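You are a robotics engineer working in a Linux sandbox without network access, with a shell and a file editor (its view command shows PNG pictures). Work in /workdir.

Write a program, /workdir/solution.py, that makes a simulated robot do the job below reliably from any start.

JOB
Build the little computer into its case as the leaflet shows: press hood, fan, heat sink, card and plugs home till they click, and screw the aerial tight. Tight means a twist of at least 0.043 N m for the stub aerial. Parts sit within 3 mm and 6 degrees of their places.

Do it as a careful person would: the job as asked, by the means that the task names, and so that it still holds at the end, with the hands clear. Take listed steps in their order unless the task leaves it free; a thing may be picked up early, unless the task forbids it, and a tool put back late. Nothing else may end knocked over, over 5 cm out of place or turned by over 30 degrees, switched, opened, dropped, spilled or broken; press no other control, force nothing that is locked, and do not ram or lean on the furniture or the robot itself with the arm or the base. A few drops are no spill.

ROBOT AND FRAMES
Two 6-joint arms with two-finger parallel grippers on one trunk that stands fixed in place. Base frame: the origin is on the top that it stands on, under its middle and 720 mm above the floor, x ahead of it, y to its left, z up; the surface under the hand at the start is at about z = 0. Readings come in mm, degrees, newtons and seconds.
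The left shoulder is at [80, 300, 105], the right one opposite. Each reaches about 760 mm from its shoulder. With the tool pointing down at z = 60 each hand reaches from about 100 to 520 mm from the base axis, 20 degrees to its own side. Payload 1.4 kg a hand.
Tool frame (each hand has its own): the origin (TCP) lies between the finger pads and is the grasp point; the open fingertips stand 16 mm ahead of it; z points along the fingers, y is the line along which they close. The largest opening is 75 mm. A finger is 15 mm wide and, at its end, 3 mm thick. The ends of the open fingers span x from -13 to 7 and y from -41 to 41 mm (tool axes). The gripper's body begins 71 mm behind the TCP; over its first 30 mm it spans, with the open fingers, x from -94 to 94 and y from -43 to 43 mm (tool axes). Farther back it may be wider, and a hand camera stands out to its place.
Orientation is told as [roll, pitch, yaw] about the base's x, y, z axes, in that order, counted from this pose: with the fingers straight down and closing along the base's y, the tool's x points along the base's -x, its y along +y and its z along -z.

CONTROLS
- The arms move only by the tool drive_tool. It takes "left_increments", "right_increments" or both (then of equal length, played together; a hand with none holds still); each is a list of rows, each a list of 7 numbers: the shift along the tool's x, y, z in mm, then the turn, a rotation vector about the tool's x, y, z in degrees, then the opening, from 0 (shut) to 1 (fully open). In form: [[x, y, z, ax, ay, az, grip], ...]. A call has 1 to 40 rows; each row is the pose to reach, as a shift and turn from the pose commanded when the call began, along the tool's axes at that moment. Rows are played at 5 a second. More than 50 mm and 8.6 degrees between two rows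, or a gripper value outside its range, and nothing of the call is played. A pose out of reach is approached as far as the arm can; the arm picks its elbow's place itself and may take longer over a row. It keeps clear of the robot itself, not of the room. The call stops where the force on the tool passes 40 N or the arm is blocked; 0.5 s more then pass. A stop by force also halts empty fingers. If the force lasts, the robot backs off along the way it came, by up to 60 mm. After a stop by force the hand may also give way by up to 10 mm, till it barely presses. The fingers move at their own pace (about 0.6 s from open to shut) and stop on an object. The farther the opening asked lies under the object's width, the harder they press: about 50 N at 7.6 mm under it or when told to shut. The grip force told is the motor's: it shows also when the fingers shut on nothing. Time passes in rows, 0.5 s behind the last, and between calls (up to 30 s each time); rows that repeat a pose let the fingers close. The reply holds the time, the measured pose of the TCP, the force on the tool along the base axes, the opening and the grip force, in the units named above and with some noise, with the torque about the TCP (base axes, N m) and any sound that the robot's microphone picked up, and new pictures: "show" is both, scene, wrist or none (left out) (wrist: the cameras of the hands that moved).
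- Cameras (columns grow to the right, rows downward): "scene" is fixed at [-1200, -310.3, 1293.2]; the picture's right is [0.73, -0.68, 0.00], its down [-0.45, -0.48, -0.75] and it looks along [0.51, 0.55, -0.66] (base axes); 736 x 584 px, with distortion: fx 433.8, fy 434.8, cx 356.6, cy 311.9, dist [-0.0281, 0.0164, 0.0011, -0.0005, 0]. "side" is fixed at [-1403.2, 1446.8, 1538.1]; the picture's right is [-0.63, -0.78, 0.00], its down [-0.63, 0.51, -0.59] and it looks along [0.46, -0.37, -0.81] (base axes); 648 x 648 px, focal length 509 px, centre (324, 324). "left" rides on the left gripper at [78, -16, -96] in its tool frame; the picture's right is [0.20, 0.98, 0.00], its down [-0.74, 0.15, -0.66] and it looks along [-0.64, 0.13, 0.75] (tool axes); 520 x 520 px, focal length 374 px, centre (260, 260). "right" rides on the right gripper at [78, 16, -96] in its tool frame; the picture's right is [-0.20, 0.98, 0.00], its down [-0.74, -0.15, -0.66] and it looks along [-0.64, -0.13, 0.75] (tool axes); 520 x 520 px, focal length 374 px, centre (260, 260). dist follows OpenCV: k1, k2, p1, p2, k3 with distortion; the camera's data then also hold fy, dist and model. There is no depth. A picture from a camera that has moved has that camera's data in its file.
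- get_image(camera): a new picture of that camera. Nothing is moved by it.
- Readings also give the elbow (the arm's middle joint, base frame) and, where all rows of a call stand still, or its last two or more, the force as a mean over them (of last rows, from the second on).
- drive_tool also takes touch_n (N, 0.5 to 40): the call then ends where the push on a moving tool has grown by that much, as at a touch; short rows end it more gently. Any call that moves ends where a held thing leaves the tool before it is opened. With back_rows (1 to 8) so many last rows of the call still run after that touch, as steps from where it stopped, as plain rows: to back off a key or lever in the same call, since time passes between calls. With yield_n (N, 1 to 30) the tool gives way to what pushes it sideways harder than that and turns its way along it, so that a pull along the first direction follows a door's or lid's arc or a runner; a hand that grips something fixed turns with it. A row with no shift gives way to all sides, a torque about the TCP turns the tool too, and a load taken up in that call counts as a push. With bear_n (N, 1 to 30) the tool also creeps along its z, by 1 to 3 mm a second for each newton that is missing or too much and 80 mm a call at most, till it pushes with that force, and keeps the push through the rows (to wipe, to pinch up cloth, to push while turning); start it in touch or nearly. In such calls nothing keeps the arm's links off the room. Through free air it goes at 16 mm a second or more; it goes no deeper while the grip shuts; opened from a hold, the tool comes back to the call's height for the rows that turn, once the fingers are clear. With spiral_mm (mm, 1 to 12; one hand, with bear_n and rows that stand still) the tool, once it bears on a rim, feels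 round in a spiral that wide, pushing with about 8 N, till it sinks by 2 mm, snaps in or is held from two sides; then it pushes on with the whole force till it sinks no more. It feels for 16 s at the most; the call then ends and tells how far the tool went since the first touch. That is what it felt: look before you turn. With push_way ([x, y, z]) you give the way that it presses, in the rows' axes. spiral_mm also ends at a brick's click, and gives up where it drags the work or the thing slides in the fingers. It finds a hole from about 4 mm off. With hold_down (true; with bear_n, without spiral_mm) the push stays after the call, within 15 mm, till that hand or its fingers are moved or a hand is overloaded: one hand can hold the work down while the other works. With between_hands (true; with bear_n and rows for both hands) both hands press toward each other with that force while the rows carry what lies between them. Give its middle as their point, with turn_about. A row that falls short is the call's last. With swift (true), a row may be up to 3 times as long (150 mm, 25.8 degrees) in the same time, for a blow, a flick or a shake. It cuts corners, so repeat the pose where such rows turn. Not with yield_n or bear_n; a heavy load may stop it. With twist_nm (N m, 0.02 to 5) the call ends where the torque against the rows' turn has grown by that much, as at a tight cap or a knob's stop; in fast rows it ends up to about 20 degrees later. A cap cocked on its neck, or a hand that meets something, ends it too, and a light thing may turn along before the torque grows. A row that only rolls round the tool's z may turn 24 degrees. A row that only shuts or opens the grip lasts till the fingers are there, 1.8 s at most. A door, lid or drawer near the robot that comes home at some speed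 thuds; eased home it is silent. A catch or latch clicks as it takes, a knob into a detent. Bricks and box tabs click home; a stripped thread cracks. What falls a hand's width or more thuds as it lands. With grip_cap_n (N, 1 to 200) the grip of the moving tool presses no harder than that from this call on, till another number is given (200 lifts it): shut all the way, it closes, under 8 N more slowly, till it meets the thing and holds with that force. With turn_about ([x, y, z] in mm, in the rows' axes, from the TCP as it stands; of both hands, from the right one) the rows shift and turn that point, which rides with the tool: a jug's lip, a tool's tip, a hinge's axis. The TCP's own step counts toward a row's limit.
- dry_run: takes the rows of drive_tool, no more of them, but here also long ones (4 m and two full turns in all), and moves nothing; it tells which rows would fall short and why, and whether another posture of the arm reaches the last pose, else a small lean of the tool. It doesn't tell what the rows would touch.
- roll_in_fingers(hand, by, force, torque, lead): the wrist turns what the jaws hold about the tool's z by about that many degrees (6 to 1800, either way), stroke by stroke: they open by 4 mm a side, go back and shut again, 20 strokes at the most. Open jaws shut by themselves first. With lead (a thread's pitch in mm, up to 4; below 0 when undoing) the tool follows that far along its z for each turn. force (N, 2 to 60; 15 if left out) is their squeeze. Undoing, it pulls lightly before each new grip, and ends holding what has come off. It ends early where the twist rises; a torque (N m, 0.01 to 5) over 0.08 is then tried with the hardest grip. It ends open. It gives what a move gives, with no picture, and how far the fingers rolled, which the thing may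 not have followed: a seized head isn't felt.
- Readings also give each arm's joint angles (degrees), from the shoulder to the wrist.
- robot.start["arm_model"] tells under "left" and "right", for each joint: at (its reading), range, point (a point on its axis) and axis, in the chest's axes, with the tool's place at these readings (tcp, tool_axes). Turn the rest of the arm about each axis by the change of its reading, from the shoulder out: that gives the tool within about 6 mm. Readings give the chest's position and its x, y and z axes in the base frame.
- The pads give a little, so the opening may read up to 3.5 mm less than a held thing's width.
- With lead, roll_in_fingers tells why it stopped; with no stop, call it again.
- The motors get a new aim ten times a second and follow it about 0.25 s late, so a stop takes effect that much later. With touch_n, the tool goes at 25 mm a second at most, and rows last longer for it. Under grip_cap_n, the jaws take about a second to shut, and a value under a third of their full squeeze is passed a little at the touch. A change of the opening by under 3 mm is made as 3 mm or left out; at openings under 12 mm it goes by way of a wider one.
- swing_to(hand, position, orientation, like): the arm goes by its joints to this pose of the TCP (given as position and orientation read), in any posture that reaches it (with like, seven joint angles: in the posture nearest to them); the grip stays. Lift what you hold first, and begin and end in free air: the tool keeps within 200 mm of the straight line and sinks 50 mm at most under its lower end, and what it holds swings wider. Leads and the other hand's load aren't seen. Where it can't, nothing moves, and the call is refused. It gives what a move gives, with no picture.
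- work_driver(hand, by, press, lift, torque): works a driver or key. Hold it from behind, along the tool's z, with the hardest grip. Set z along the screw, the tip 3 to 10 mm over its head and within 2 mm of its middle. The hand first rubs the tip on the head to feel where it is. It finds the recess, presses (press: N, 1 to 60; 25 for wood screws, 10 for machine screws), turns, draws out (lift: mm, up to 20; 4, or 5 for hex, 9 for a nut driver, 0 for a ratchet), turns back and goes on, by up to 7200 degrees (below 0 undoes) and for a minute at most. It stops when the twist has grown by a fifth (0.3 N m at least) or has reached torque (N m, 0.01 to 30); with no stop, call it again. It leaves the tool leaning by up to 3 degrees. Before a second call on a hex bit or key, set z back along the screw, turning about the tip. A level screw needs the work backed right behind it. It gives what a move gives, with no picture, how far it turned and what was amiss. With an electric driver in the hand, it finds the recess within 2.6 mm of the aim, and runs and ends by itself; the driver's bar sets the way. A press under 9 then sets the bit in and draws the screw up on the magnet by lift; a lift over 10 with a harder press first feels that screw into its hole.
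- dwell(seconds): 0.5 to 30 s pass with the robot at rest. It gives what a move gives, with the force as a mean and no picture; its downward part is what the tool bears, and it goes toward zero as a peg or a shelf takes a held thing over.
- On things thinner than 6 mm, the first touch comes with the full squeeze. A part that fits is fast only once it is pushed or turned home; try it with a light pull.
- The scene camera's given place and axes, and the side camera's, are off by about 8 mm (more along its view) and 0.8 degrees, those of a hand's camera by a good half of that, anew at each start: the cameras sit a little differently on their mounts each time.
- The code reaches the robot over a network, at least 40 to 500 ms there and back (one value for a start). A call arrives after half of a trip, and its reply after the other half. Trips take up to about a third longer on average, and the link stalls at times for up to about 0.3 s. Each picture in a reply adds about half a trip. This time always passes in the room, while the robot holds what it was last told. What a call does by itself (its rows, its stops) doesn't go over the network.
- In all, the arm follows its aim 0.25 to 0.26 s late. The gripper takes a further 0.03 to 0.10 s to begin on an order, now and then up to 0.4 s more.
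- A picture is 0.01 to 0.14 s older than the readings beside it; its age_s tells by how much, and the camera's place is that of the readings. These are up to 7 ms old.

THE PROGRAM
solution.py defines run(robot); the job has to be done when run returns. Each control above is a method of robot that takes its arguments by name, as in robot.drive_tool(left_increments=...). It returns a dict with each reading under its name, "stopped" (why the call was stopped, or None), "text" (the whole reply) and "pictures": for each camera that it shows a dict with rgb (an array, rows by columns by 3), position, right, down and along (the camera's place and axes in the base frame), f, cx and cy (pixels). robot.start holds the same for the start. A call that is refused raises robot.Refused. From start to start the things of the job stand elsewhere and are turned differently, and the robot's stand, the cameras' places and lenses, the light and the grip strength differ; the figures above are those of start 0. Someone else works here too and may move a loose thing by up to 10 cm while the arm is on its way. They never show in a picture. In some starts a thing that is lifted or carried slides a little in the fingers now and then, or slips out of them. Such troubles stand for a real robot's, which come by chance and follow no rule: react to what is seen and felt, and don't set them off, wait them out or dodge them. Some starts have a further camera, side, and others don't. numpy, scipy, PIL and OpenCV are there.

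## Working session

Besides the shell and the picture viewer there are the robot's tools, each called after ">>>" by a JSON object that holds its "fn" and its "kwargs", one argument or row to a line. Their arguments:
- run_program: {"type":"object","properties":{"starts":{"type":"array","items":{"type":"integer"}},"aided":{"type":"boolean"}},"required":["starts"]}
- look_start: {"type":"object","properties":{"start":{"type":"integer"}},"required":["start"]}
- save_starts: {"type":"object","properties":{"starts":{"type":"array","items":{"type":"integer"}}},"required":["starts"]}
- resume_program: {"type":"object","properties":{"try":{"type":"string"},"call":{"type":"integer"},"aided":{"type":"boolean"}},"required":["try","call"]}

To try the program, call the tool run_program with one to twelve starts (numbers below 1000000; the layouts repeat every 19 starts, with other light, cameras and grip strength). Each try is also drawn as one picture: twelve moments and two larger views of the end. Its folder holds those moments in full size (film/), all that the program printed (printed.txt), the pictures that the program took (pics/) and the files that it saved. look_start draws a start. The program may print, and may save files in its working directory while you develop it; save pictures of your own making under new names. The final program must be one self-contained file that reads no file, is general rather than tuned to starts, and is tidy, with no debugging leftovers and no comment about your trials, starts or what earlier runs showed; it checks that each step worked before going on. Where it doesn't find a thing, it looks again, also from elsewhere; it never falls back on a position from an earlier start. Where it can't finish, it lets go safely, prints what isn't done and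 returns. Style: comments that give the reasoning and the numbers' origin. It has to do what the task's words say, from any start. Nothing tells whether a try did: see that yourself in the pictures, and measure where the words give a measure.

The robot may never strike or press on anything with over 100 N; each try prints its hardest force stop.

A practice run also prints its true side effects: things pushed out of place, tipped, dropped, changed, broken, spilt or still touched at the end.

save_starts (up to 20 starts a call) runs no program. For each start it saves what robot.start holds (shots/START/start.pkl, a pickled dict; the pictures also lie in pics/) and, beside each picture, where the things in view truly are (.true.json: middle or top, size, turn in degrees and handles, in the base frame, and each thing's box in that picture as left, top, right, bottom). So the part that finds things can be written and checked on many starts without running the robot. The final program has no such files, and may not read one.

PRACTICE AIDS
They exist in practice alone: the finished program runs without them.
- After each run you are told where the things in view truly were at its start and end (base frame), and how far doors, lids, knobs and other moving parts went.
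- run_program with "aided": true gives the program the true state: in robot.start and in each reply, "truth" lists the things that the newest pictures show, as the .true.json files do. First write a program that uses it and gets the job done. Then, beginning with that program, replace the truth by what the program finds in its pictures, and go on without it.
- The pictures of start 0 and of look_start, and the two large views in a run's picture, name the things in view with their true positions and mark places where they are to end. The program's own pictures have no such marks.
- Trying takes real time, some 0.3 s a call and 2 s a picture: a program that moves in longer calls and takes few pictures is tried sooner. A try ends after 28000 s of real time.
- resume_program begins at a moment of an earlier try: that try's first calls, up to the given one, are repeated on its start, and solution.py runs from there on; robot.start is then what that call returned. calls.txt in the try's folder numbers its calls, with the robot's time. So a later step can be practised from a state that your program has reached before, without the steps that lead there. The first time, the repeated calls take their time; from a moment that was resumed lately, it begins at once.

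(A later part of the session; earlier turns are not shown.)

>>> {"fn": "run_program", "kwargs": {
  "starts": [1024,1025,1026,1027,1028,1029,1030,1031,1032,1033,1038,1057]
}}

```text
start 1024: the program ran to its end; ended at 788 s after 533 calls; force stops 0; side effects: none; picture: runs/048_start1024/film.png
truly, at the start (base frame, mm): case base middle [319.0, 64.0, 12.0], turned -94.0 degrees; computer board middle [303.0, 258.0, 9.0], turned -99.0 degrees; heat sink middle [375.0, 227.0, 9.0], turned -37.0 degrees; servo card middle [162.0, 171.0, 13.0], turned -101.0 degrees; case hood middle [460.0, 301.0, 22.0], turned -168.0 degrees; cooling fan middle [217.0, 49.0, 8.0], turned -46.0 degrees; stub aerial middle [277.0, -163.0, 58.0], turned -76.0 degrees; trackball receiver middle [238.0, -171.0, 37.0], turned -76.0 degrees; memory stick middle [224.0, -116.0, 41.0], turned -76.0 degrees; trackball ball middle [208.0, -263.0, 25.0], turned 3.0 degrees; small dish middle [232.0, 395.0, 11.0], turned -90.0 degrees; small dish middle [208.0, -263.0, 11.0], turned -99.0 degrees; wrist rest middle [307.0, 480.0, 12.0], turned 0.0 degrees; plug holder middle [251.0, -139.0, 11.0], turned -76.0 degrees; leaflet middle [559.0, -42.0, 118.0], turned -79.0 degrees; key cap middle [347.0, 570.0, 8.0], turned -90.0 degrees
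truly, at the end (base frame, mm): case base middle [319.0, 64.0, 12.0], turned -94.0 degrees; computer board middle [319.0, 63.0, 25.0], turned -94.0 degrees; heat sink middle [312.0, 82.0, 27.0], turned 176.0 degrees; servo card middle [339.0, 76.0, 31.0], turned -94.0 degrees; case hood middle [319.0, 64.0, 32.0], turned -94.0 degrees; cooling fan middle [312.0, 82.0, 56.0], turned -94.0 degrees; stub aerial middle [335.0, 36.0, 71.0], turned -123.0 degrees; trackball receiver middle [318.0, 41.0, 45.0], turned 85.0 degrees; memory stick middle [300.0, 42.0, 49.0], turned 86.0 degrees; small dish middle [232.0, 395.0, 11.0], turned -90.0 degrees; trackball ball middle [208.0, -263.0, 25.0], turned 3.0 degrees; small dish middle [208.0, -263.0, 11.0], turned -99.0 degrees; wrist rest middle [307.0, 480.0, 12.0], turned 0.0 degrees; plug holder middle [252.0, -138.0, 11.0], turned -76.0 degrees; key switch middle [287.0, 585.0, 11.0], turned -90.0 degrees; key cap middle [347.0, 570.0, 8.0], turned -90.0 degrees
Done: all parts are in, and the aerial is tight.

start 1025: the program ran to its end; ended at 759 s after 542 calls; force stops 0; side effects: none; picture: runs/048_start1025/film.png
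truly, at the start (base frame, mm): case base middle [258.0, -10.0, 12.0], turned -174.0 degrees; computer board middle [101.0, 115.0, 9.0], turned 54.0 degrees; heat sink middle [137.0, -121.0, 9.0], turned -17.0 degrees; servo card middle [271.0, -294.0, 13.0], turned -169.0 degrees; case hood middle [335.0, 210.0, 22.0], turned -40.0 degrees; cooling fan middle [210.0, -189.0, 8.0], turned 139.0 degrees; stub aerial middle [335.0, -192.0, 58.0], turned -83.0 degrees; trackball receiver middle [295.0, -195.0, 37.0], turned -83.0 degrees; memory stick middle [288.0, -139.0, 41.0], turned -83.0 degrees; wrist rest middle [257.0, 330.0, 12.0], turned 0.0 degrees; key cap middle [297.0, 420.0, 8.0], turned -90.0 degrees; plug holder middle [311.0, -164.0, 11.0], turned -83.0 degrees; leaflet middle [534.0, -153.0, 118.0], turned -97.0 degrees; resin ball middle [377.0, 485.0, 33.0], turned -90.0 degrees; ball rest middle [377.0, 485.0, 6.0], turned -90.0 degrees; small dish middle [217.0, -385.0, 11.0], turned -71.0 degrees
truly, at the end (base frame, mm): case base middle [258.0, -10.0, 12.0], turned -174.0 degrees; computer board middle [257.0, -10.0, 25.0], turned -174.0 degrees; heat sink middle [274.0, 0.0, 27.0], turned 6.0 degrees; servo card middle [273.0, -27.0, 31.0], turned -174.0 degrees; case hood middle [258.0, -10.0, 32.0], turned -174.0 degrees; cooling fan middle [275.0, 0.0, 56.0], turned -83.0 degrees; stub aerial middle [233.0, -31.0, 71.0], turned 36.0 degrees; trackball receiver middle [235.0, -13.0, 45.0], turned 6.0 degrees; memory stick middle [234.0, 5.0, 49.0], turned 6.0 degrees; trackball ball middle [217.0, -385.0, 25.0], turned 31.0 degrees; wrist rest middle [257.0, 330.0, 12.0], turned 0.0 degrees; small dish middle [217.0, -385.0, 11.0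], turned -71.0 degrees; key cap middle [297.0, 420.0, 8.0], turned -90.0 degrees; key switch middle [237.0, 435.0, 11.0], turned -90.0 degrees; small dish middle [182.0, 245.0, 11.0], turned -90.0 degrees; switch board middle [172.0, 445.0, 7.0], turned -90.0 degrees
Trouble with the hood: the left arm was stopped: stopped in row 6 (left hand): the held thing left the tool; the commanded pose is now the measured one.
Done: all parts are in, and the aerial is tight.

start 1026: the program ran to its end; ended at 696 s after 614 calls; force stops 0; side effects: none; picture: runs/048_start1026/film.png
truly, at the start (base frame, mm): case base middle [347.0, 18.0, 12.0], turned -91.0 degrees; computer board middle [77.0, 140.0, 9.0], turned 129.0 degrees; heat sink middle [415.0, 247.0, 9.0], turned -121.0 degrees; servo card middle [214.0, 29.0, 13.0], turned 20.0 degrees; case hood middle [297.0, 203.0, 22.0], turned 93.0 degrees; cooling fan middle [159.0, -54.0, 8.0], turned -70.0 degrees; stub aerial middle [311.0, -218.0, 58.0], turned -99.0 degrees; trackball receiver middle [272.0, -209.0, 37.0], turned -99.0 degrees; memory stick middle [281.0, -154.0, 41.0], turned -99.0 degrees; wrist rest middle [307.0, 430.0, 12.0], turned 0.0 degrees; plug holder middle [296.0, -185.0, 11.0], turned -99.0 degrees; small dish middle [232.0, 345.0, 11.0], turned -90.0 degrees; trackball ball middle [221.0, -330.0, 25.0], turned 10.0 degrees; small dish middle [221.0, -330.0, 11.0], turned -92.0 degrees; leaflet middle [533.0, -109.0, 118.0], turned -90.0 degrees; key cap middle [347.0, 520.0, 8.0], turned -90.0 degrees
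truly, at the end (base frame, mm): case base middle [347.0, 18.0, 12.0], turned -91.0 degrees; computer board middle [346.0, 18.0, 25.0], turned -91.0 degrees; servo card middle [365.0, 31.0, 31.0], turned 89.0 degrees; case hood middle [347.0, 18.0, 32.0], turned -91.0 degrees; cooling fan middle [339.0, 36.0, 56.0], turned -90.0 degrees; stub aerial middle [364.0, -9.0, 71.0], turned -150.0 degrees; trackball receiver middle [346.0, -4.0, 45.0], turned -89.0 degrees; memory stick middle [329.0, -4.0, 49.0], turned -90.0 degrees; trackball ball middle [221.0, -330.0, 25.0], turned 10.0 degrees; small dish middle [232.0, 345.0, 11.0], turned -90.0 degrees; small dish middle [221.0, -330.0, 11.0], turned -92.0 degrees; wrist rest middle [307.0, 430.0, 12.0], turned 0.0 degrees; plug holder middle [297.0, -185.0, 11.0], turned -99.0 degrees; key cap middle [347.0, 520.0, 8.0], turned -90.0 degrees; switch board middle [222.0, 545.0, 7.0], turned -90.0 degrees; key cap middle [347.0, 585.0, 8.0], turned -90.0 degrees
Done: all parts are in, and the aerial is tight.

start 1027: the program ran to its end; ended at 815 s after 614 calls; force stops 0; side effects: none; picture: runs/048_start1027/film.png
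truly, at the start (base frame, mm): case base middle [288.0, -62.0, 12.0], turned -103.0 degrees; computer board middle [90.0, 26.0, 9.0], turned -87.0 degrees; heat sink middle [249.0, 114.0, 9.0], turned 117.0 degrees; servo card middle [148.0, -135.0, 13.0], turned 64.0 degrees; case hood middle [355.0, 101.0, 22.0], turned 152.0 degrees; cooling fan middle [166.0, -46.0, 8.0], turned -168.0 degrees; stub aerial middle [243.0, -259.0, 58.0], turned -104.0 degrees; trackball receiver middle [204.0, -248.0, 37.0], turned -104.0 degrees; memory stick middle [218.0, -193.0, 41.0], turned -104.0 degrees; trackball ball middle [354.0, -361.0, 25.0], turned 16.0 degrees; small dish middle [354.0, -361.0, 11.0], turned -86.0 degrees; wrist rest middle [307.0, 380.0, 12.0], turned 0.0 degrees; small dish middle [232.0, 295.0, 11.0], turned -90.0 degrees; key cap middle [347.0, 470.0, 8.0], turned -90.0 degrees; plug holder middle [231.0, -225.0, 11.0], turned -104.0 degrees; key switch middle [287.0, 485.0, 11.0], turned -90.0 degrees
truly, at the end (base frame, mm): case base middle [289.0, -62.0, 12.0], turned -103.0 degrees; computer board middle [289.0, -62.0, 25.0], turned -103.0 degrees; heat sink middle [285.0, -43.0, 27.0], turned 168.0 degrees; servo card middle [310.0, -52.0, 31.0], turned 77.0 degrees; case hood middle [289.0, -62.0, 32.0], turned -103.0 degrees; cooling fan middle [285.0, -42.0, 56.0], turned 167.0 degrees; stub aerial middle [301.0, -91.0, 71.0], turned -73.0 degrees; memory stick middle [267.0, -80.0, 49.0], turned 78.0 degrees; wrist rest middle [307.0, 380.0, 12.0], turned 0.0 degrees; small dish middle [232.0, 295.0, 11.0], turned -90.0 degrees; trackball ball middle [354.0, -361.0, 25.0], turned 16.0 degrees; small dish middle [354.0, -361.0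, 11.0], turned -86.0 degrees; plug holder middle [230.0, -225.0, 11.0], turned -104.0 degrees; key switch middle [287.0, 485.0, 11.0], turned -90.0 degrees; key cap middle [347.0, 470.0, 8.0], turned -90.0 degrees; switch board middle [222.0, 495.0, 7.0], turned -90.0 degrees
Done: all parts are in, and the aerial is tight.

start 1028: the program ran to its end; ended at 903 s after 955 calls; force stops 0; side effects: none; picture: runs/048_start1028/film.png
truly, at the start (base frame, mm): case base middle [305.0, 17.0, 12.0], turned -1.0 degrees; computer board middle [170.0, 184.0, 9.0], turned -71.0 degrees; heat sink middle [117.0, 58.0, 9.0], turned -34.0 degrees; servo card middle [350.0, -176.0, 13.0], turned 155.0 degrees; case hood middle [450.0, 308.0, 22.0], turned 88.0 degrees; cooling fan middle [216.0, -222.0, 8.0], turned -62.0 degrees; stub aerial middle [255.0, -139.0, 58.0], turned -85.0 degrees; trackball receiver middle [215.0, -141.0, 37.0], turned -85.0 degrees; memory stick middle [210.0, -85.0, 41.0], turned -85.0 degrees; trackball ball middle [347.0, -312.0, 25.0], turned -2.0 degrees; small dish middle [347.0, -312.0, 11.0], turned -104.0 degrees; small dish middle [232.0, 395.0, 11.0], turned -90.0 degrees; wrist rest middle [307.0, 480.0, 12.0], turned 0.0 degrees; plug holder middle [233.0, -111.0, 11.0], turned -85.0 degrees; key cap middle [347.0, 570.0, 8.0], turned -90.0 degrees; key switch middle [287.0, 585.0, 11.0], turned -90.0 degrees
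truly, at the end (base frame, mm): case base middle [305.0, 17.0, 12.0], turned -1.0 degrees; computer board middle [305.0, 17.0, 25.0], turned 0.0 degrees; heat sink middle [287.0, 9.0, 27.0], turned 0.0 degrees; servo card middle [291.0, 36.0, 31.0], turned 179.0 degrees; case hood middle [305.0, 17.0, 32.0], turned -1.0 degrees; cooling fan middle [286.0, 9.0, 56.0], turned 89.0 degrees; stub aerial middle [331.0, 35.0, 71.0], turned -120.0 degrees; trackball receiver middle [327.0, 17.0, 45.0], turned 2.0 degrees; memory stick middle [326.0, 0.0, 49.0], turned 180.0 degrees; trackball ball middle [347.0, -312.0, 25.0], turned -2.0 degrees; small dish middle [232.0, 395.0, 11.0], turned -90.0 degrees; small dish middle [347.0, -312.0, 11.0], turned -104.0 degrees; wrist rest middle [307.0, 480.0, 12.0], turned 0.0 degrees; key cap middle [347.0, 570.0, 8.0], turned -90.0 degrees; key switch middle [287.0, 585.0, 11.0], turned -90.0 degrees; plug holder middle [233.0, -112.0, 11.0], turned -85.0 degrees
Trouble with the board: the board is not where it was.
Trouble with the board: the board has turned in the fingers.
Done: all parts are in, and the aerial is tight.

start 1029: the program ran to its end; ended at 685 s after 740 calls; force stops 0; side effects: none; picture: runs/048_start1029/film.png
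truly, at the start (base frame, mm): case base middle [328.0, -59.0, 12.0], turned 72.0 degrees; computer board middle [212.0, 98.0, 9.0], turned 114.0 degrees; heat sink middle [133.0, -240.0, 9.0], turned 24.0 degrees; servo card middle [255.0, -199.0, 13.0], turned -174.0 degrees; case hood middle [377.0, 143.0, 22.0], turned -61.0 degrees; cooling fan middle [182.0, -151.0, 8.0], turned -61.0 degrees; stub aerial middle [321.0, -328.0, 58.0], turned -86.0 degrees; trackball receiver middle [281.0, -329.0, 37.0], turned -86.0 degrees; memory stick middle [277.0, -273.0, 41.0], turned -86.0 degrees; wrist rest middle [307.0, 330.0, 12.0], turned 0.0 degrees; plug holder middle [299.0, -300.0, 11.0], turned -86.0 degrees; key cap middle [347.0, 420.0, 8.0], turned -90.0 degrees; trackball ball middle [331.0, -426.0, 25.0], turned 39.0 degrees; small dish middle [331.0, -426.0, 11.0], turned -63.0 degrees; leaflet middle [552.0, -179.0, 118.0], turned -87.0 degrees; small dish middle [232.0, 245.0, 11.0], turned -90.0 degrees
truly, at the end (base frame, mm): case base middle [328.0, -59.0, 12.0], turned 72.0 degrees; computer board middle [327.0, -59.0, 25.0], turned 72.0 degrees; heat sink middle [329.0, -79.0, 27.0], turned 162.0 degrees; servo card middle [305.0, -67.0, 31.0], turned -107.0 degrees; case hood middle [328.0, -59.0, 32.0], turned 72.0 degrees; cooling fan middle [330.0, -79.0, 56.0], turned -108.0 degrees; stub aerial middle [318.0, -29.0, 71.0], turned -108.0 degrees; trackball receiver middle [334.0, -38.0, 45.0], turned -108.0 degrees; memory stick middle [350.0, -44.0, 49.0], turned -108.0 degrees; wrist rest middle [307.0, 330.0, 12.0], turned 0.0 degrees; plug holder middle [299.0, -300.0, 11.0], turned -86.0 degrees; key switch middle [287.0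, 435.0, 11.0], turned -90.0 degrees; trackball ball middle [331.0, -426.0, 25.0], turned 39.0 degrees; switch board middle [222.0, 445.0, 7.0], turned -90.0 degrees; small dish middle [232.0, 245.0, 11.0], turned -90.0 degrees; key cap middle [347.0, 420.0, 8.0], turned -90.0 degrees
Trouble with the board: no free way for the right arm.
Done: all parts are in, and the aerial is tight.

start 1030: the program ran to its end; ended at 639 s after 514 calls; force stops 0; side effects: none; picture: runs/048_start1030/film.png
truly, at the start (base frame, mm): case base middle [152.0, -57.0, 12.0], turned 107.0 degrees; computer board middle [205.0, 189.0, 9.0], turned 73.0 degrees; heat sink middle [318.0, 150.0, 9.0], turned -54.0 degrees; servo card middle [314.0, 73.0, 13.0], turned 52.0 degrees; case hood middle [390.0, 264.0, 22.0], turned 69.0 degrees; cooling fan middle [335.0, -31.0, 8.0], turned 18.0 degrees; stub aerial middle [325.0, -169.0, 58.0], turned -96.0 degrees; trackball receiver middle [285.0, -162.0, 37.0], turned -96.0 degrees; memory stick middle [291.0, -107.0, 41.0], turned -96.0 degrees; trackball ball middle [337.0, -336.0, 25.0], turned -6.0 degrees; small dish middle [337.0, -336.0, 11.0], turned -108.0 degrees; wrist rest middle [307.0, 380.0, 12.0], turned 0.0 degrees; small dish middle [232.0, 295.0, 11.0], turned -90.0 degrees; key cap middle [347.0, 470.0, 8.0], turned -90.0 degrees; leaflet middle [548.0, -141.0, 118.0], turned -79.0 degrees; plug holder middle [308.0, -137.0, 11.0], turned -96.0 degrees
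truly, at the end (base frame, mm): case base middle [153.0, -57.0, 12.0], turned 107.0 degrees; computer board middle [152.0, -57.0, 25.0], turned 107.0 degrees; servo card middle [138.0, -76.0, 31.0], turned -74.0 degrees; case hood middle [153.0, -57.0, 32.0], turned 107.0 degrees; cooling fan middle [165.0, -72.0, 56.0], turned 17.0 degrees; stub aerial middle [127.0, -38.0, 71.0], turned 167.0 degrees; trackball receiver middle [146.0, -36.0, 45.0], turned -73.0 degrees; memory stick middle [162.0, -32.0, 49.0], turned -73.0 degrees; trackball ball middle [337.0, -336.0, 25.0], turned -6.0 degrees; wrist rest middle [307.0, 380.0, 12.0], turned 0.0 degrees; small dish middle [232.0, 295.0, 11.0], turned -90.0 degrees; small dish middle [337.0, -336.0, 11.0], turned -108.0 degrees; key switch middle [287.0, 485.0, 11.0], turned -90.0 degrees; key cap middle [347.0, 470.0, 8.0], turned -90.0 degrees; switch board middle [222.0, 495.0, 7.0], turned -90.0 degrees; key switch middle [287.0, 540.0, 11.0], turned -90.0 degrees
Done: all parts are in, and the aerial is tight.

start 1031: the program ran to its end; ended at 611 s after 571 calls; force stops 0; side effects: none; picture: runs/048_start1031/film.png
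truly, at the start (base frame, mm): case base middle [301.0, -321.0, 12.0], turned 83.0 degrees; computer board middle [354.0, -171.0, 9.0], turned 49.0 degrees; heat sink middle [132.0, -152.0, 9.0], turned 59.0 degrees; servo card middle [144.0, -402.0, 13.0], turned 165.0 degrees; case hood middle [444.0, -30.0, 22.0], turned 84.0 degrees; cooling fan middle [203.0, -253.0, 8.0], turned 54.0 degrees; stub aerial middle [207.0, -561.0, 58.0], turned -76.0 degrees; trackball receiver middle [168.0, -568.0, 37.0], turned -76.0 degrees; memory stick middle [154.0, -514.0, 41.0], turned -76.0 degrees; resin ball middle [427.0, 235.0, 33.0], turned -90.0 degrees; ball rest middle [427.0, 235.0, 6.0], turned -90.0 degrees; key cap middle [347.0, 235.0, 8.0], turned -90.0 degrees; trackball base middle [311.0, 380.0, 36.0], turned -90.0 degrees; key switch middle [287.0, 240.0, 11.0], turned -90.0 degrees; leaflet middle [549.0, -361.0, 118.0], turned -88.0 degrees; key cap middle [347.0, 170.0, 8.0], turned -90.0 degrees
truly, at the end (base frame, mm): case base middle [301.0, -321.0, 12.0], turned 83.0 degrees; computer board middle [301.0, -321.0, 25.0], turned 83.0 degrees; heat sink middle [306.0, -339.0, 27.0], turned 83.0 degrees; servo card middle [280.0, -332.0, 31.0], turned -98.0 degrees; case hood middle [301.0, -321.0, 32.0], turned 83.0 degrees; cooling fan middle [307.0, -340.0, 56.0], turned 83.0 degrees; stub aerial middle [286.0, -292.0, 71.0], turned 82.0 degrees; trackball receiver middle [304.0, -299.0, 45.0], turned -98.0 degrees; memory stick middle [320.0, -301.0, 49.0], turned -98.0 degrees; trackball base middle [311.0, 380.0, 36.0], turned -90.0 degrees; key switch middle [287.0, 240.0, 11.0], turned -90.0 degrees; key cap middle [347.0, 235.0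, 8.0], turned -90.0 degrees; switch board middle [222.0, 195.0, 7.0], turned -90.0 degrees; key switch middle [287.0, 185.0, 11.0], turned -90.0 degrees; resin ball middle [427.0, 235.0, 33.0], turned -90.0 degrees; plug holder middle [180.0, -536.0, 11.0], turned -76.0 degrees
Done: all parts are in, and the aerial is tight.

start 1032: the program ran to its end; ended at 741 s after 697 calls; force stops 0; side effects: none; picture: runs/048_start1032/film.png
truly, at the start (base frame, mm): case base middle [288.0, 92.0, 12.0], turned 6.0 degrees; computer board middle [195.0, 214.0, 9.0], turned 19.0 degrees; heat sink middle [150.0, 33.0, 9.0], turned 28.0 degrees; servo card middle [319.0, -56.0, 13.0], turned -3.0 degrees; case hood middle [366.0, 329.0, 22.0], turned -88.0 degrees; cooling fan middle [102.0, -128.0, 8.0], turned 94.0 degrees; stub aerial middle [275.0, -198.0, 58.0], turned -102.0 degrees; trackball receiver middle [236.0, -188.0, 37.0], turned -102.0 degrees; memory stick middle [248.0, -133.0, 41.0], turned -102.0 degrees; trackball ball middle [392.0, -305.0, 25.0], turned 26.0 degrees; small dish middle [392.0, -305.0, 11.0], turned -76.0 degrees; wrist rest middle [307.0, 430.0, 12.0], turned 0.0 degrees; small dish middle [232.0, 345.0, 11.0], turned -90.0 degrees; plug holder middle [261.0, -165.0, 11.0], turned -102.0 degrees; key cap middle [347.0, 520.0, 8.0], turned -90.0 degrees; leaflet middle [548.0, 52.0, 118.0], turned -90.0 degrees
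truly, at the end (base frame, mm): case base middle [288.0, 91.0, 12.0], turned 5.0 degrees; computer board middle [288.0, 91.0, 25.0], turned 6.0 degrees; heat sink middle [270.0, 81.0, 27.0], turned 5.0 degrees; case hood middle [288.0, 91.0, 32.0], turned 5.0 degrees; cooling fan middle [271.0, 82.0, 56.0], turned 95.0 degrees; stub aerial middle [312.0, 112.0, 71.0], turned -146.0 degrees; memory stick middle [311.0, 76.0, 49.0], turned 6.0 degrees; small dish middle [232.0, 345.0, 11.0], turned -90.0 degrees; wrist rest middle [307.0, 430.0, 12.0], turned 0.0 degrees; trackball ball middle [392.0, -305.0, 25.0], turned 26.0 degrees; small dish middle [392.0, -305.0, 11.0], turned -76.0 degrees; key switch middle [287.0, 535.0, 11.0], turned -90.0 degrees; key cap middle [347.0, 520.0, 8.0], turned -90.0 degrees; plug holder middle [261.0, -163.0, 11.0], turned -104.0 degrees; switch board middle [222.0, 545.0, 7.0], turned -90.0 degrees; key switch middle [287.0, 590.0, 11.0], turned -90.0 degrees
Trouble with the board: the left arm was stopped: stopped in row 6 (left hand): the held thing left the tool; the commanded pose is now the measured one.
Done: all parts are in, and the aerial is tight.

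start 1033: the program ran to its end; ended at 663 s after 637 calls; force stops 0; side effects: none; picture: runs/048_start1033/film.png
truly, at the start (base frame, mm): case base middle [276.0, 92.0, 12.0], turned -173.0 degrees; computer board middle [81.0, 111.0, 9.0], turned -52.0 degrees; heat sink middle [408.0, 99.0, 9.0], turned 108.0 degrees; servo card middle [169.0, -56.0, 13.0], turned -117.0 degrees; case hood middle [337.0, 233.0, 22.0], turned 11.0 degrees; cooling fan middle [403.0, -216.0, 8.0], turned -134.0 degrees; stub aerial middle [357.0, -109.0, 58.0], turned -109.0 degrees; trackball receiver middle [320.0, -94.0, 37.0], turned -109.0 degrees; memory stick middle [338.0, -41.0, 41.0], turned -109.0 degrees; trackball ball middle [245.0, -212.0, 25.0], turned 8.0 degrees; small dish middle [245.0, -212.0, 11.0], turned -94.0 degrees; small dish middle [232.0, 395.0, 11.0], turned -90.0 degrees; wrist rest middle [307.0, 480.0, 12.0], turned 0.0 degrees; plug holder middle [348.0, -74.0, 11.0], turned -109.0 degrees; key cap middle [347.0, 570.0, 8.0], turned -90.0 degrees; leaflet middle [578.0, 38.0, 118.0], turned -87.0 degrees
truly, at the end (base frame, mm): case base middle [276.0, 92.0, 12.0], turned -173.0 degrees; computer board middle [276.0, 92.0, 25.0], turned -173.0 degrees; heat sink middle [293.0, 103.0, 27.0], turned -172.0 degrees; servo card middle [292.0, 75.0, 31.0], turned 7.0 degrees; case hood middle [276.0, 92.0, 32.0], turned -173.0 degrees; cooling fan middle [293.0, 102.0, 56.0], turned 7.0 degrees; stub aerial middle [252.0, 71.0, 71.0], turned -113.0 degrees; trackball receiver middle [254.0, 90.0, 45.0], turned -174.0 degrees; memory stick middle [251.0, 106.0, 49.0], turned -174.0 degrees; small dish middle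 [232.0, 395.0, 11.0], turned -90.0 degrees; trackball ball middle [245.0, -212.0, 25.0], turned 8.0 degrees; wrist rest middle [307.0, 480.0, 12.0], turned 0.0 degrees; small dish middle [245.0, -212.0, 11.0], turned -94.0 degrees; key switch middle [287.0, 585.0, 11.0], turned -90.0 degrees; key cap middle [347.0, 570.0, 8.0], turned -90.0 degrees; switch board middle [222.0, 595.0, 7.0], turned -90.0 degrees
Done: all parts are in, and the aerial is tight.

start 1038: the program ran to its end; ended at 798 s after 864 calls; force stops 0; side effects: none; picture: runs/048_start1038/film.png
truly, at the start (base frame, mm): case base middle [183.0, 33.0, 12.0], turned 178.0 degrees; computer board middle [34.0, 153.0, 9.0], turned 120.0 degrees; servo card middle [149.0, -291.0, 13.0], turned 51.0 degrees; case hood middle [326.0, 154.0, 22.0], turned -93.0 degrees; cooling fan middle [128.0, -94.0, 8.0], turned 126.0 degrees; stub aerial middle [291.0, -216.0, 58.0], turned -95.0 degrees; trackball receiver middle [251.0, -210.0, 37.0], turned -95.0 degrees; memory stick middle [256.0, -155.0, 41.0], turned -95.0 degrees; plug holder middle [273.0, -184.0, 11.0], turned -95.0 degrees; trackball ball middle [219.0, -317.0, 25.0], turned -13.0 degrees; small dish middle [219.0, -317.0, 11.0], turned -115.0 degrees; wrist rest middle [257.0, 430.0, 12.0], turned 0.0 degrees; leaflet middle [512.0, -95.0, 118.0], turned -86.0 degrees; small dish middle [182.0, 345.0, 11.0], turned -90.0 degrees; key cap middle [297.0, 520.0, 8.0], turned -90.0 degrees; resin ball middle [377.0, 585.0, 33.0], turned -90.0 degrees
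truly, at the end (base frame, mm): case base middle [183.0, 33.0, 12.0], turned 178.0 degrees; computer board middle [183.0, 32.0, 25.0], turned 177.0 degrees; heat sink middle [201.0, 40.0, 27.0], turned -3.0 degrees; case hood middle [183.0, 33.0, 32.0], turned 178.0 degrees; cooling fan middle [202.0, 40.0, 56.0], turned 177.0 degrees; stub aerial middle [156.0, 16.0, 71.0], turned -4.0 degrees; trackball receiver middle [161.0, 33.0, 45.0], turned -3.0 degrees; memory stick middle [162.0, 51.0, 49.0], turned -2.0 degrees; trackball ball middle [219.0, -317.0, 25.0], turned -13.0 degrees; small dish middle [219.0, -317.0, 11.0], turned -115.0 degrees; wrist rest middle [257.0, 430.0, 12.0], turned 0.0 degrees; small dish middle [182.0, 345.0, 11.0], turned -90.0 degrees; key cap middle [297.0, 520.0, 8.0], turned -90.0 degrees; plug holder middle [276.0, -184.0, 11.0], turned -94.0 degrees; key switch middle [237.0, 535.0, 11.0], turned -90.0 degrees; switch board middle [172.0, 545.0, 7.0], turned -90.0 degrees
Trouble with the hood: the hood is not where it was.
Done: all parts are in, and the aerial is tight.

start 1057: the program ran to its end; ended at 939 s after 1006 calls; force stops 0; side effects: none; picture: runs/048_start1057/film.png
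truly, at the start (base frame, mm): case base middle [183.0, 33.0, 12.0], turned 178.0 degrees; computer board middle [34.0, 153.0, 9.0], turned 120.0 degrees; servo card middle [149.0, -291.0, 13.0], turned 51.0 degrees; case hood middle [326.0, 154.0, 22.0], turned -93.0 degrees; cooling fan middle [128.0, -94.0, 8.0], turned 126.0 degrees; stub aerial middle [291.0, -216.0, 58.0], turned -95.0 degrees; trackball receiver middle [251.0, -210.0, 37.0], turned -95.0 degrees; memory stick middle [256.0, -155.0, 41.0], turned -95.0 degrees; plug holder middle [273.0, -184.0, 11.0], turned -95.0 degrees; trackball ball middle [219.0, -317.0, 25.0], turned -13.0 degrees; small dish middle [219.0, -317.0, 11.0], turned -115.0 degrees; wrist rest middle [257.0, 430.0, 12.0], turned 0.0 degrees; leaflet middle [512.0, -95.0, 118.0], turned -86.0 degrees; small dish middle [182.0, 345.0, 11.0], turned -90.0 degrees; key cap middle [297.0, 520.0, 8.0], turned -90.0 degrees; resin ball middle [377.0, 585.0, 33.0], turned -90.0 degrees
truly, at the end (base frame, mm): case base middle [183.0, 32.0, 12.0], turned 178.0 degrees; computer board middle [183.0, 32.0, 25.0], turned 177.0 degrees; heat sink middle [201.0, 39.0, 27.0], turned -3.0 degrees; servo card middle [196.0, 12.0, 31.0], turned 177.0 degrees; case hood middle [183.0, 32.0, 32.0], turned 177.0 degrees; cooling fan middle [202.0, 39.0, 56.0], turned 177.0 degrees; stub aerial middle [156.0, 15.0, 71.0], turned 117.0 degrees; trackball receiver middle [161.0, 33.0, 45.0], turned -4.0 degrees; memory stick middle [162.0, 50.0, 49.0], turned -2.0 degrees; trackball ball middle [219.0, -317.0, 25.0], turned -13.0 degrees; small dish middle [219.0, -317.0, 11.0], turned -115.0 degrees; wrist rest middle [257.0, 430.0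, 12.0], turned 0.0 degrees; small dish middle [182.0, 345.0, 11.0], turned -90.0 degrees; key cap middle [297.0, 520.0, 8.0], turned -90.0 degrees; plug holder middle [275.0, -184.0, 11.0], turned -95.0 degrees; key switch middle [237.0, 535.0, 11.0], turned -90.0 degrees
Trouble with the board: the fingers do not get round the board.
Done: all parts are in, and the aerial is tight.
```

```bash
cd /workdir; cat dev/visits.py; python dev/visits.py /tmp/a.png 048_start1026:347,18 048_start1027:289,-62 048_start1030:153,-57 048_start1032:288,91 048_start1038:183,33
```

```text
"""python visits.py out.png RUN:x,y ... : the last picture of each visit to the base, cropped round it"""
import sys,glob,json,numpy as np,cv2
rows=[]
for a in sys.argv[2:]:
    run,xy=a.split(':'); b=np.array([*map(float,xy.split(',')),30.])
    groups=[];on=False
    for f in sorted(glob.glob(f'/workdir/runs/{run}/pics/*.json'),key=lambda f:int(f.split('/')[-1].split('_')[0])):
        if 'scene' in f or 'side' in f: continue
        c=json.load(open(f)); d=b-np.array(c['position']); z=d@c['along']
        u,v=(c['cx']+c['f']*d@c['right']/z,c['cy']+c['f']*d@c['down']/z) if z>0 else (-1,-1)
        ok=np.linalg.norm(d)<230 and 150<u<370 and 90<v<400
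        if ok:
            if not on: groups.append([])
            groups[-1].append((f,u,v))
        on=ok
    groups=[g for g in groups if len(g)>3]
    tiles=[]
    for g in groups[:9]:
        f,u,v=g[-1]; im=cv2.imread(f.replace('.json','.png'))
        im=cv2.copyMakeBorder(im,150,150,150,150,0); im=im[int(v):int(v)+300,int(u):int(u)+300]
        im=cv2.resize((255*(im/255.)**0.7).astype('uint8'),(220,220),interpolation=cv2.INTER_AREA)
        cv2.putText(im,run[9:]+' '+f.split('/')[-1][:4],(2,12),0,0.4,(0,255,255)); tiles.append(im)
    tiles+=[np.zeros((220,220,3),'uint8')]*(9-len(tiles)); rows.append(np.hstack(tiles))
cv2.imwrite(sys.argv[1],np.vstack(rows))
```

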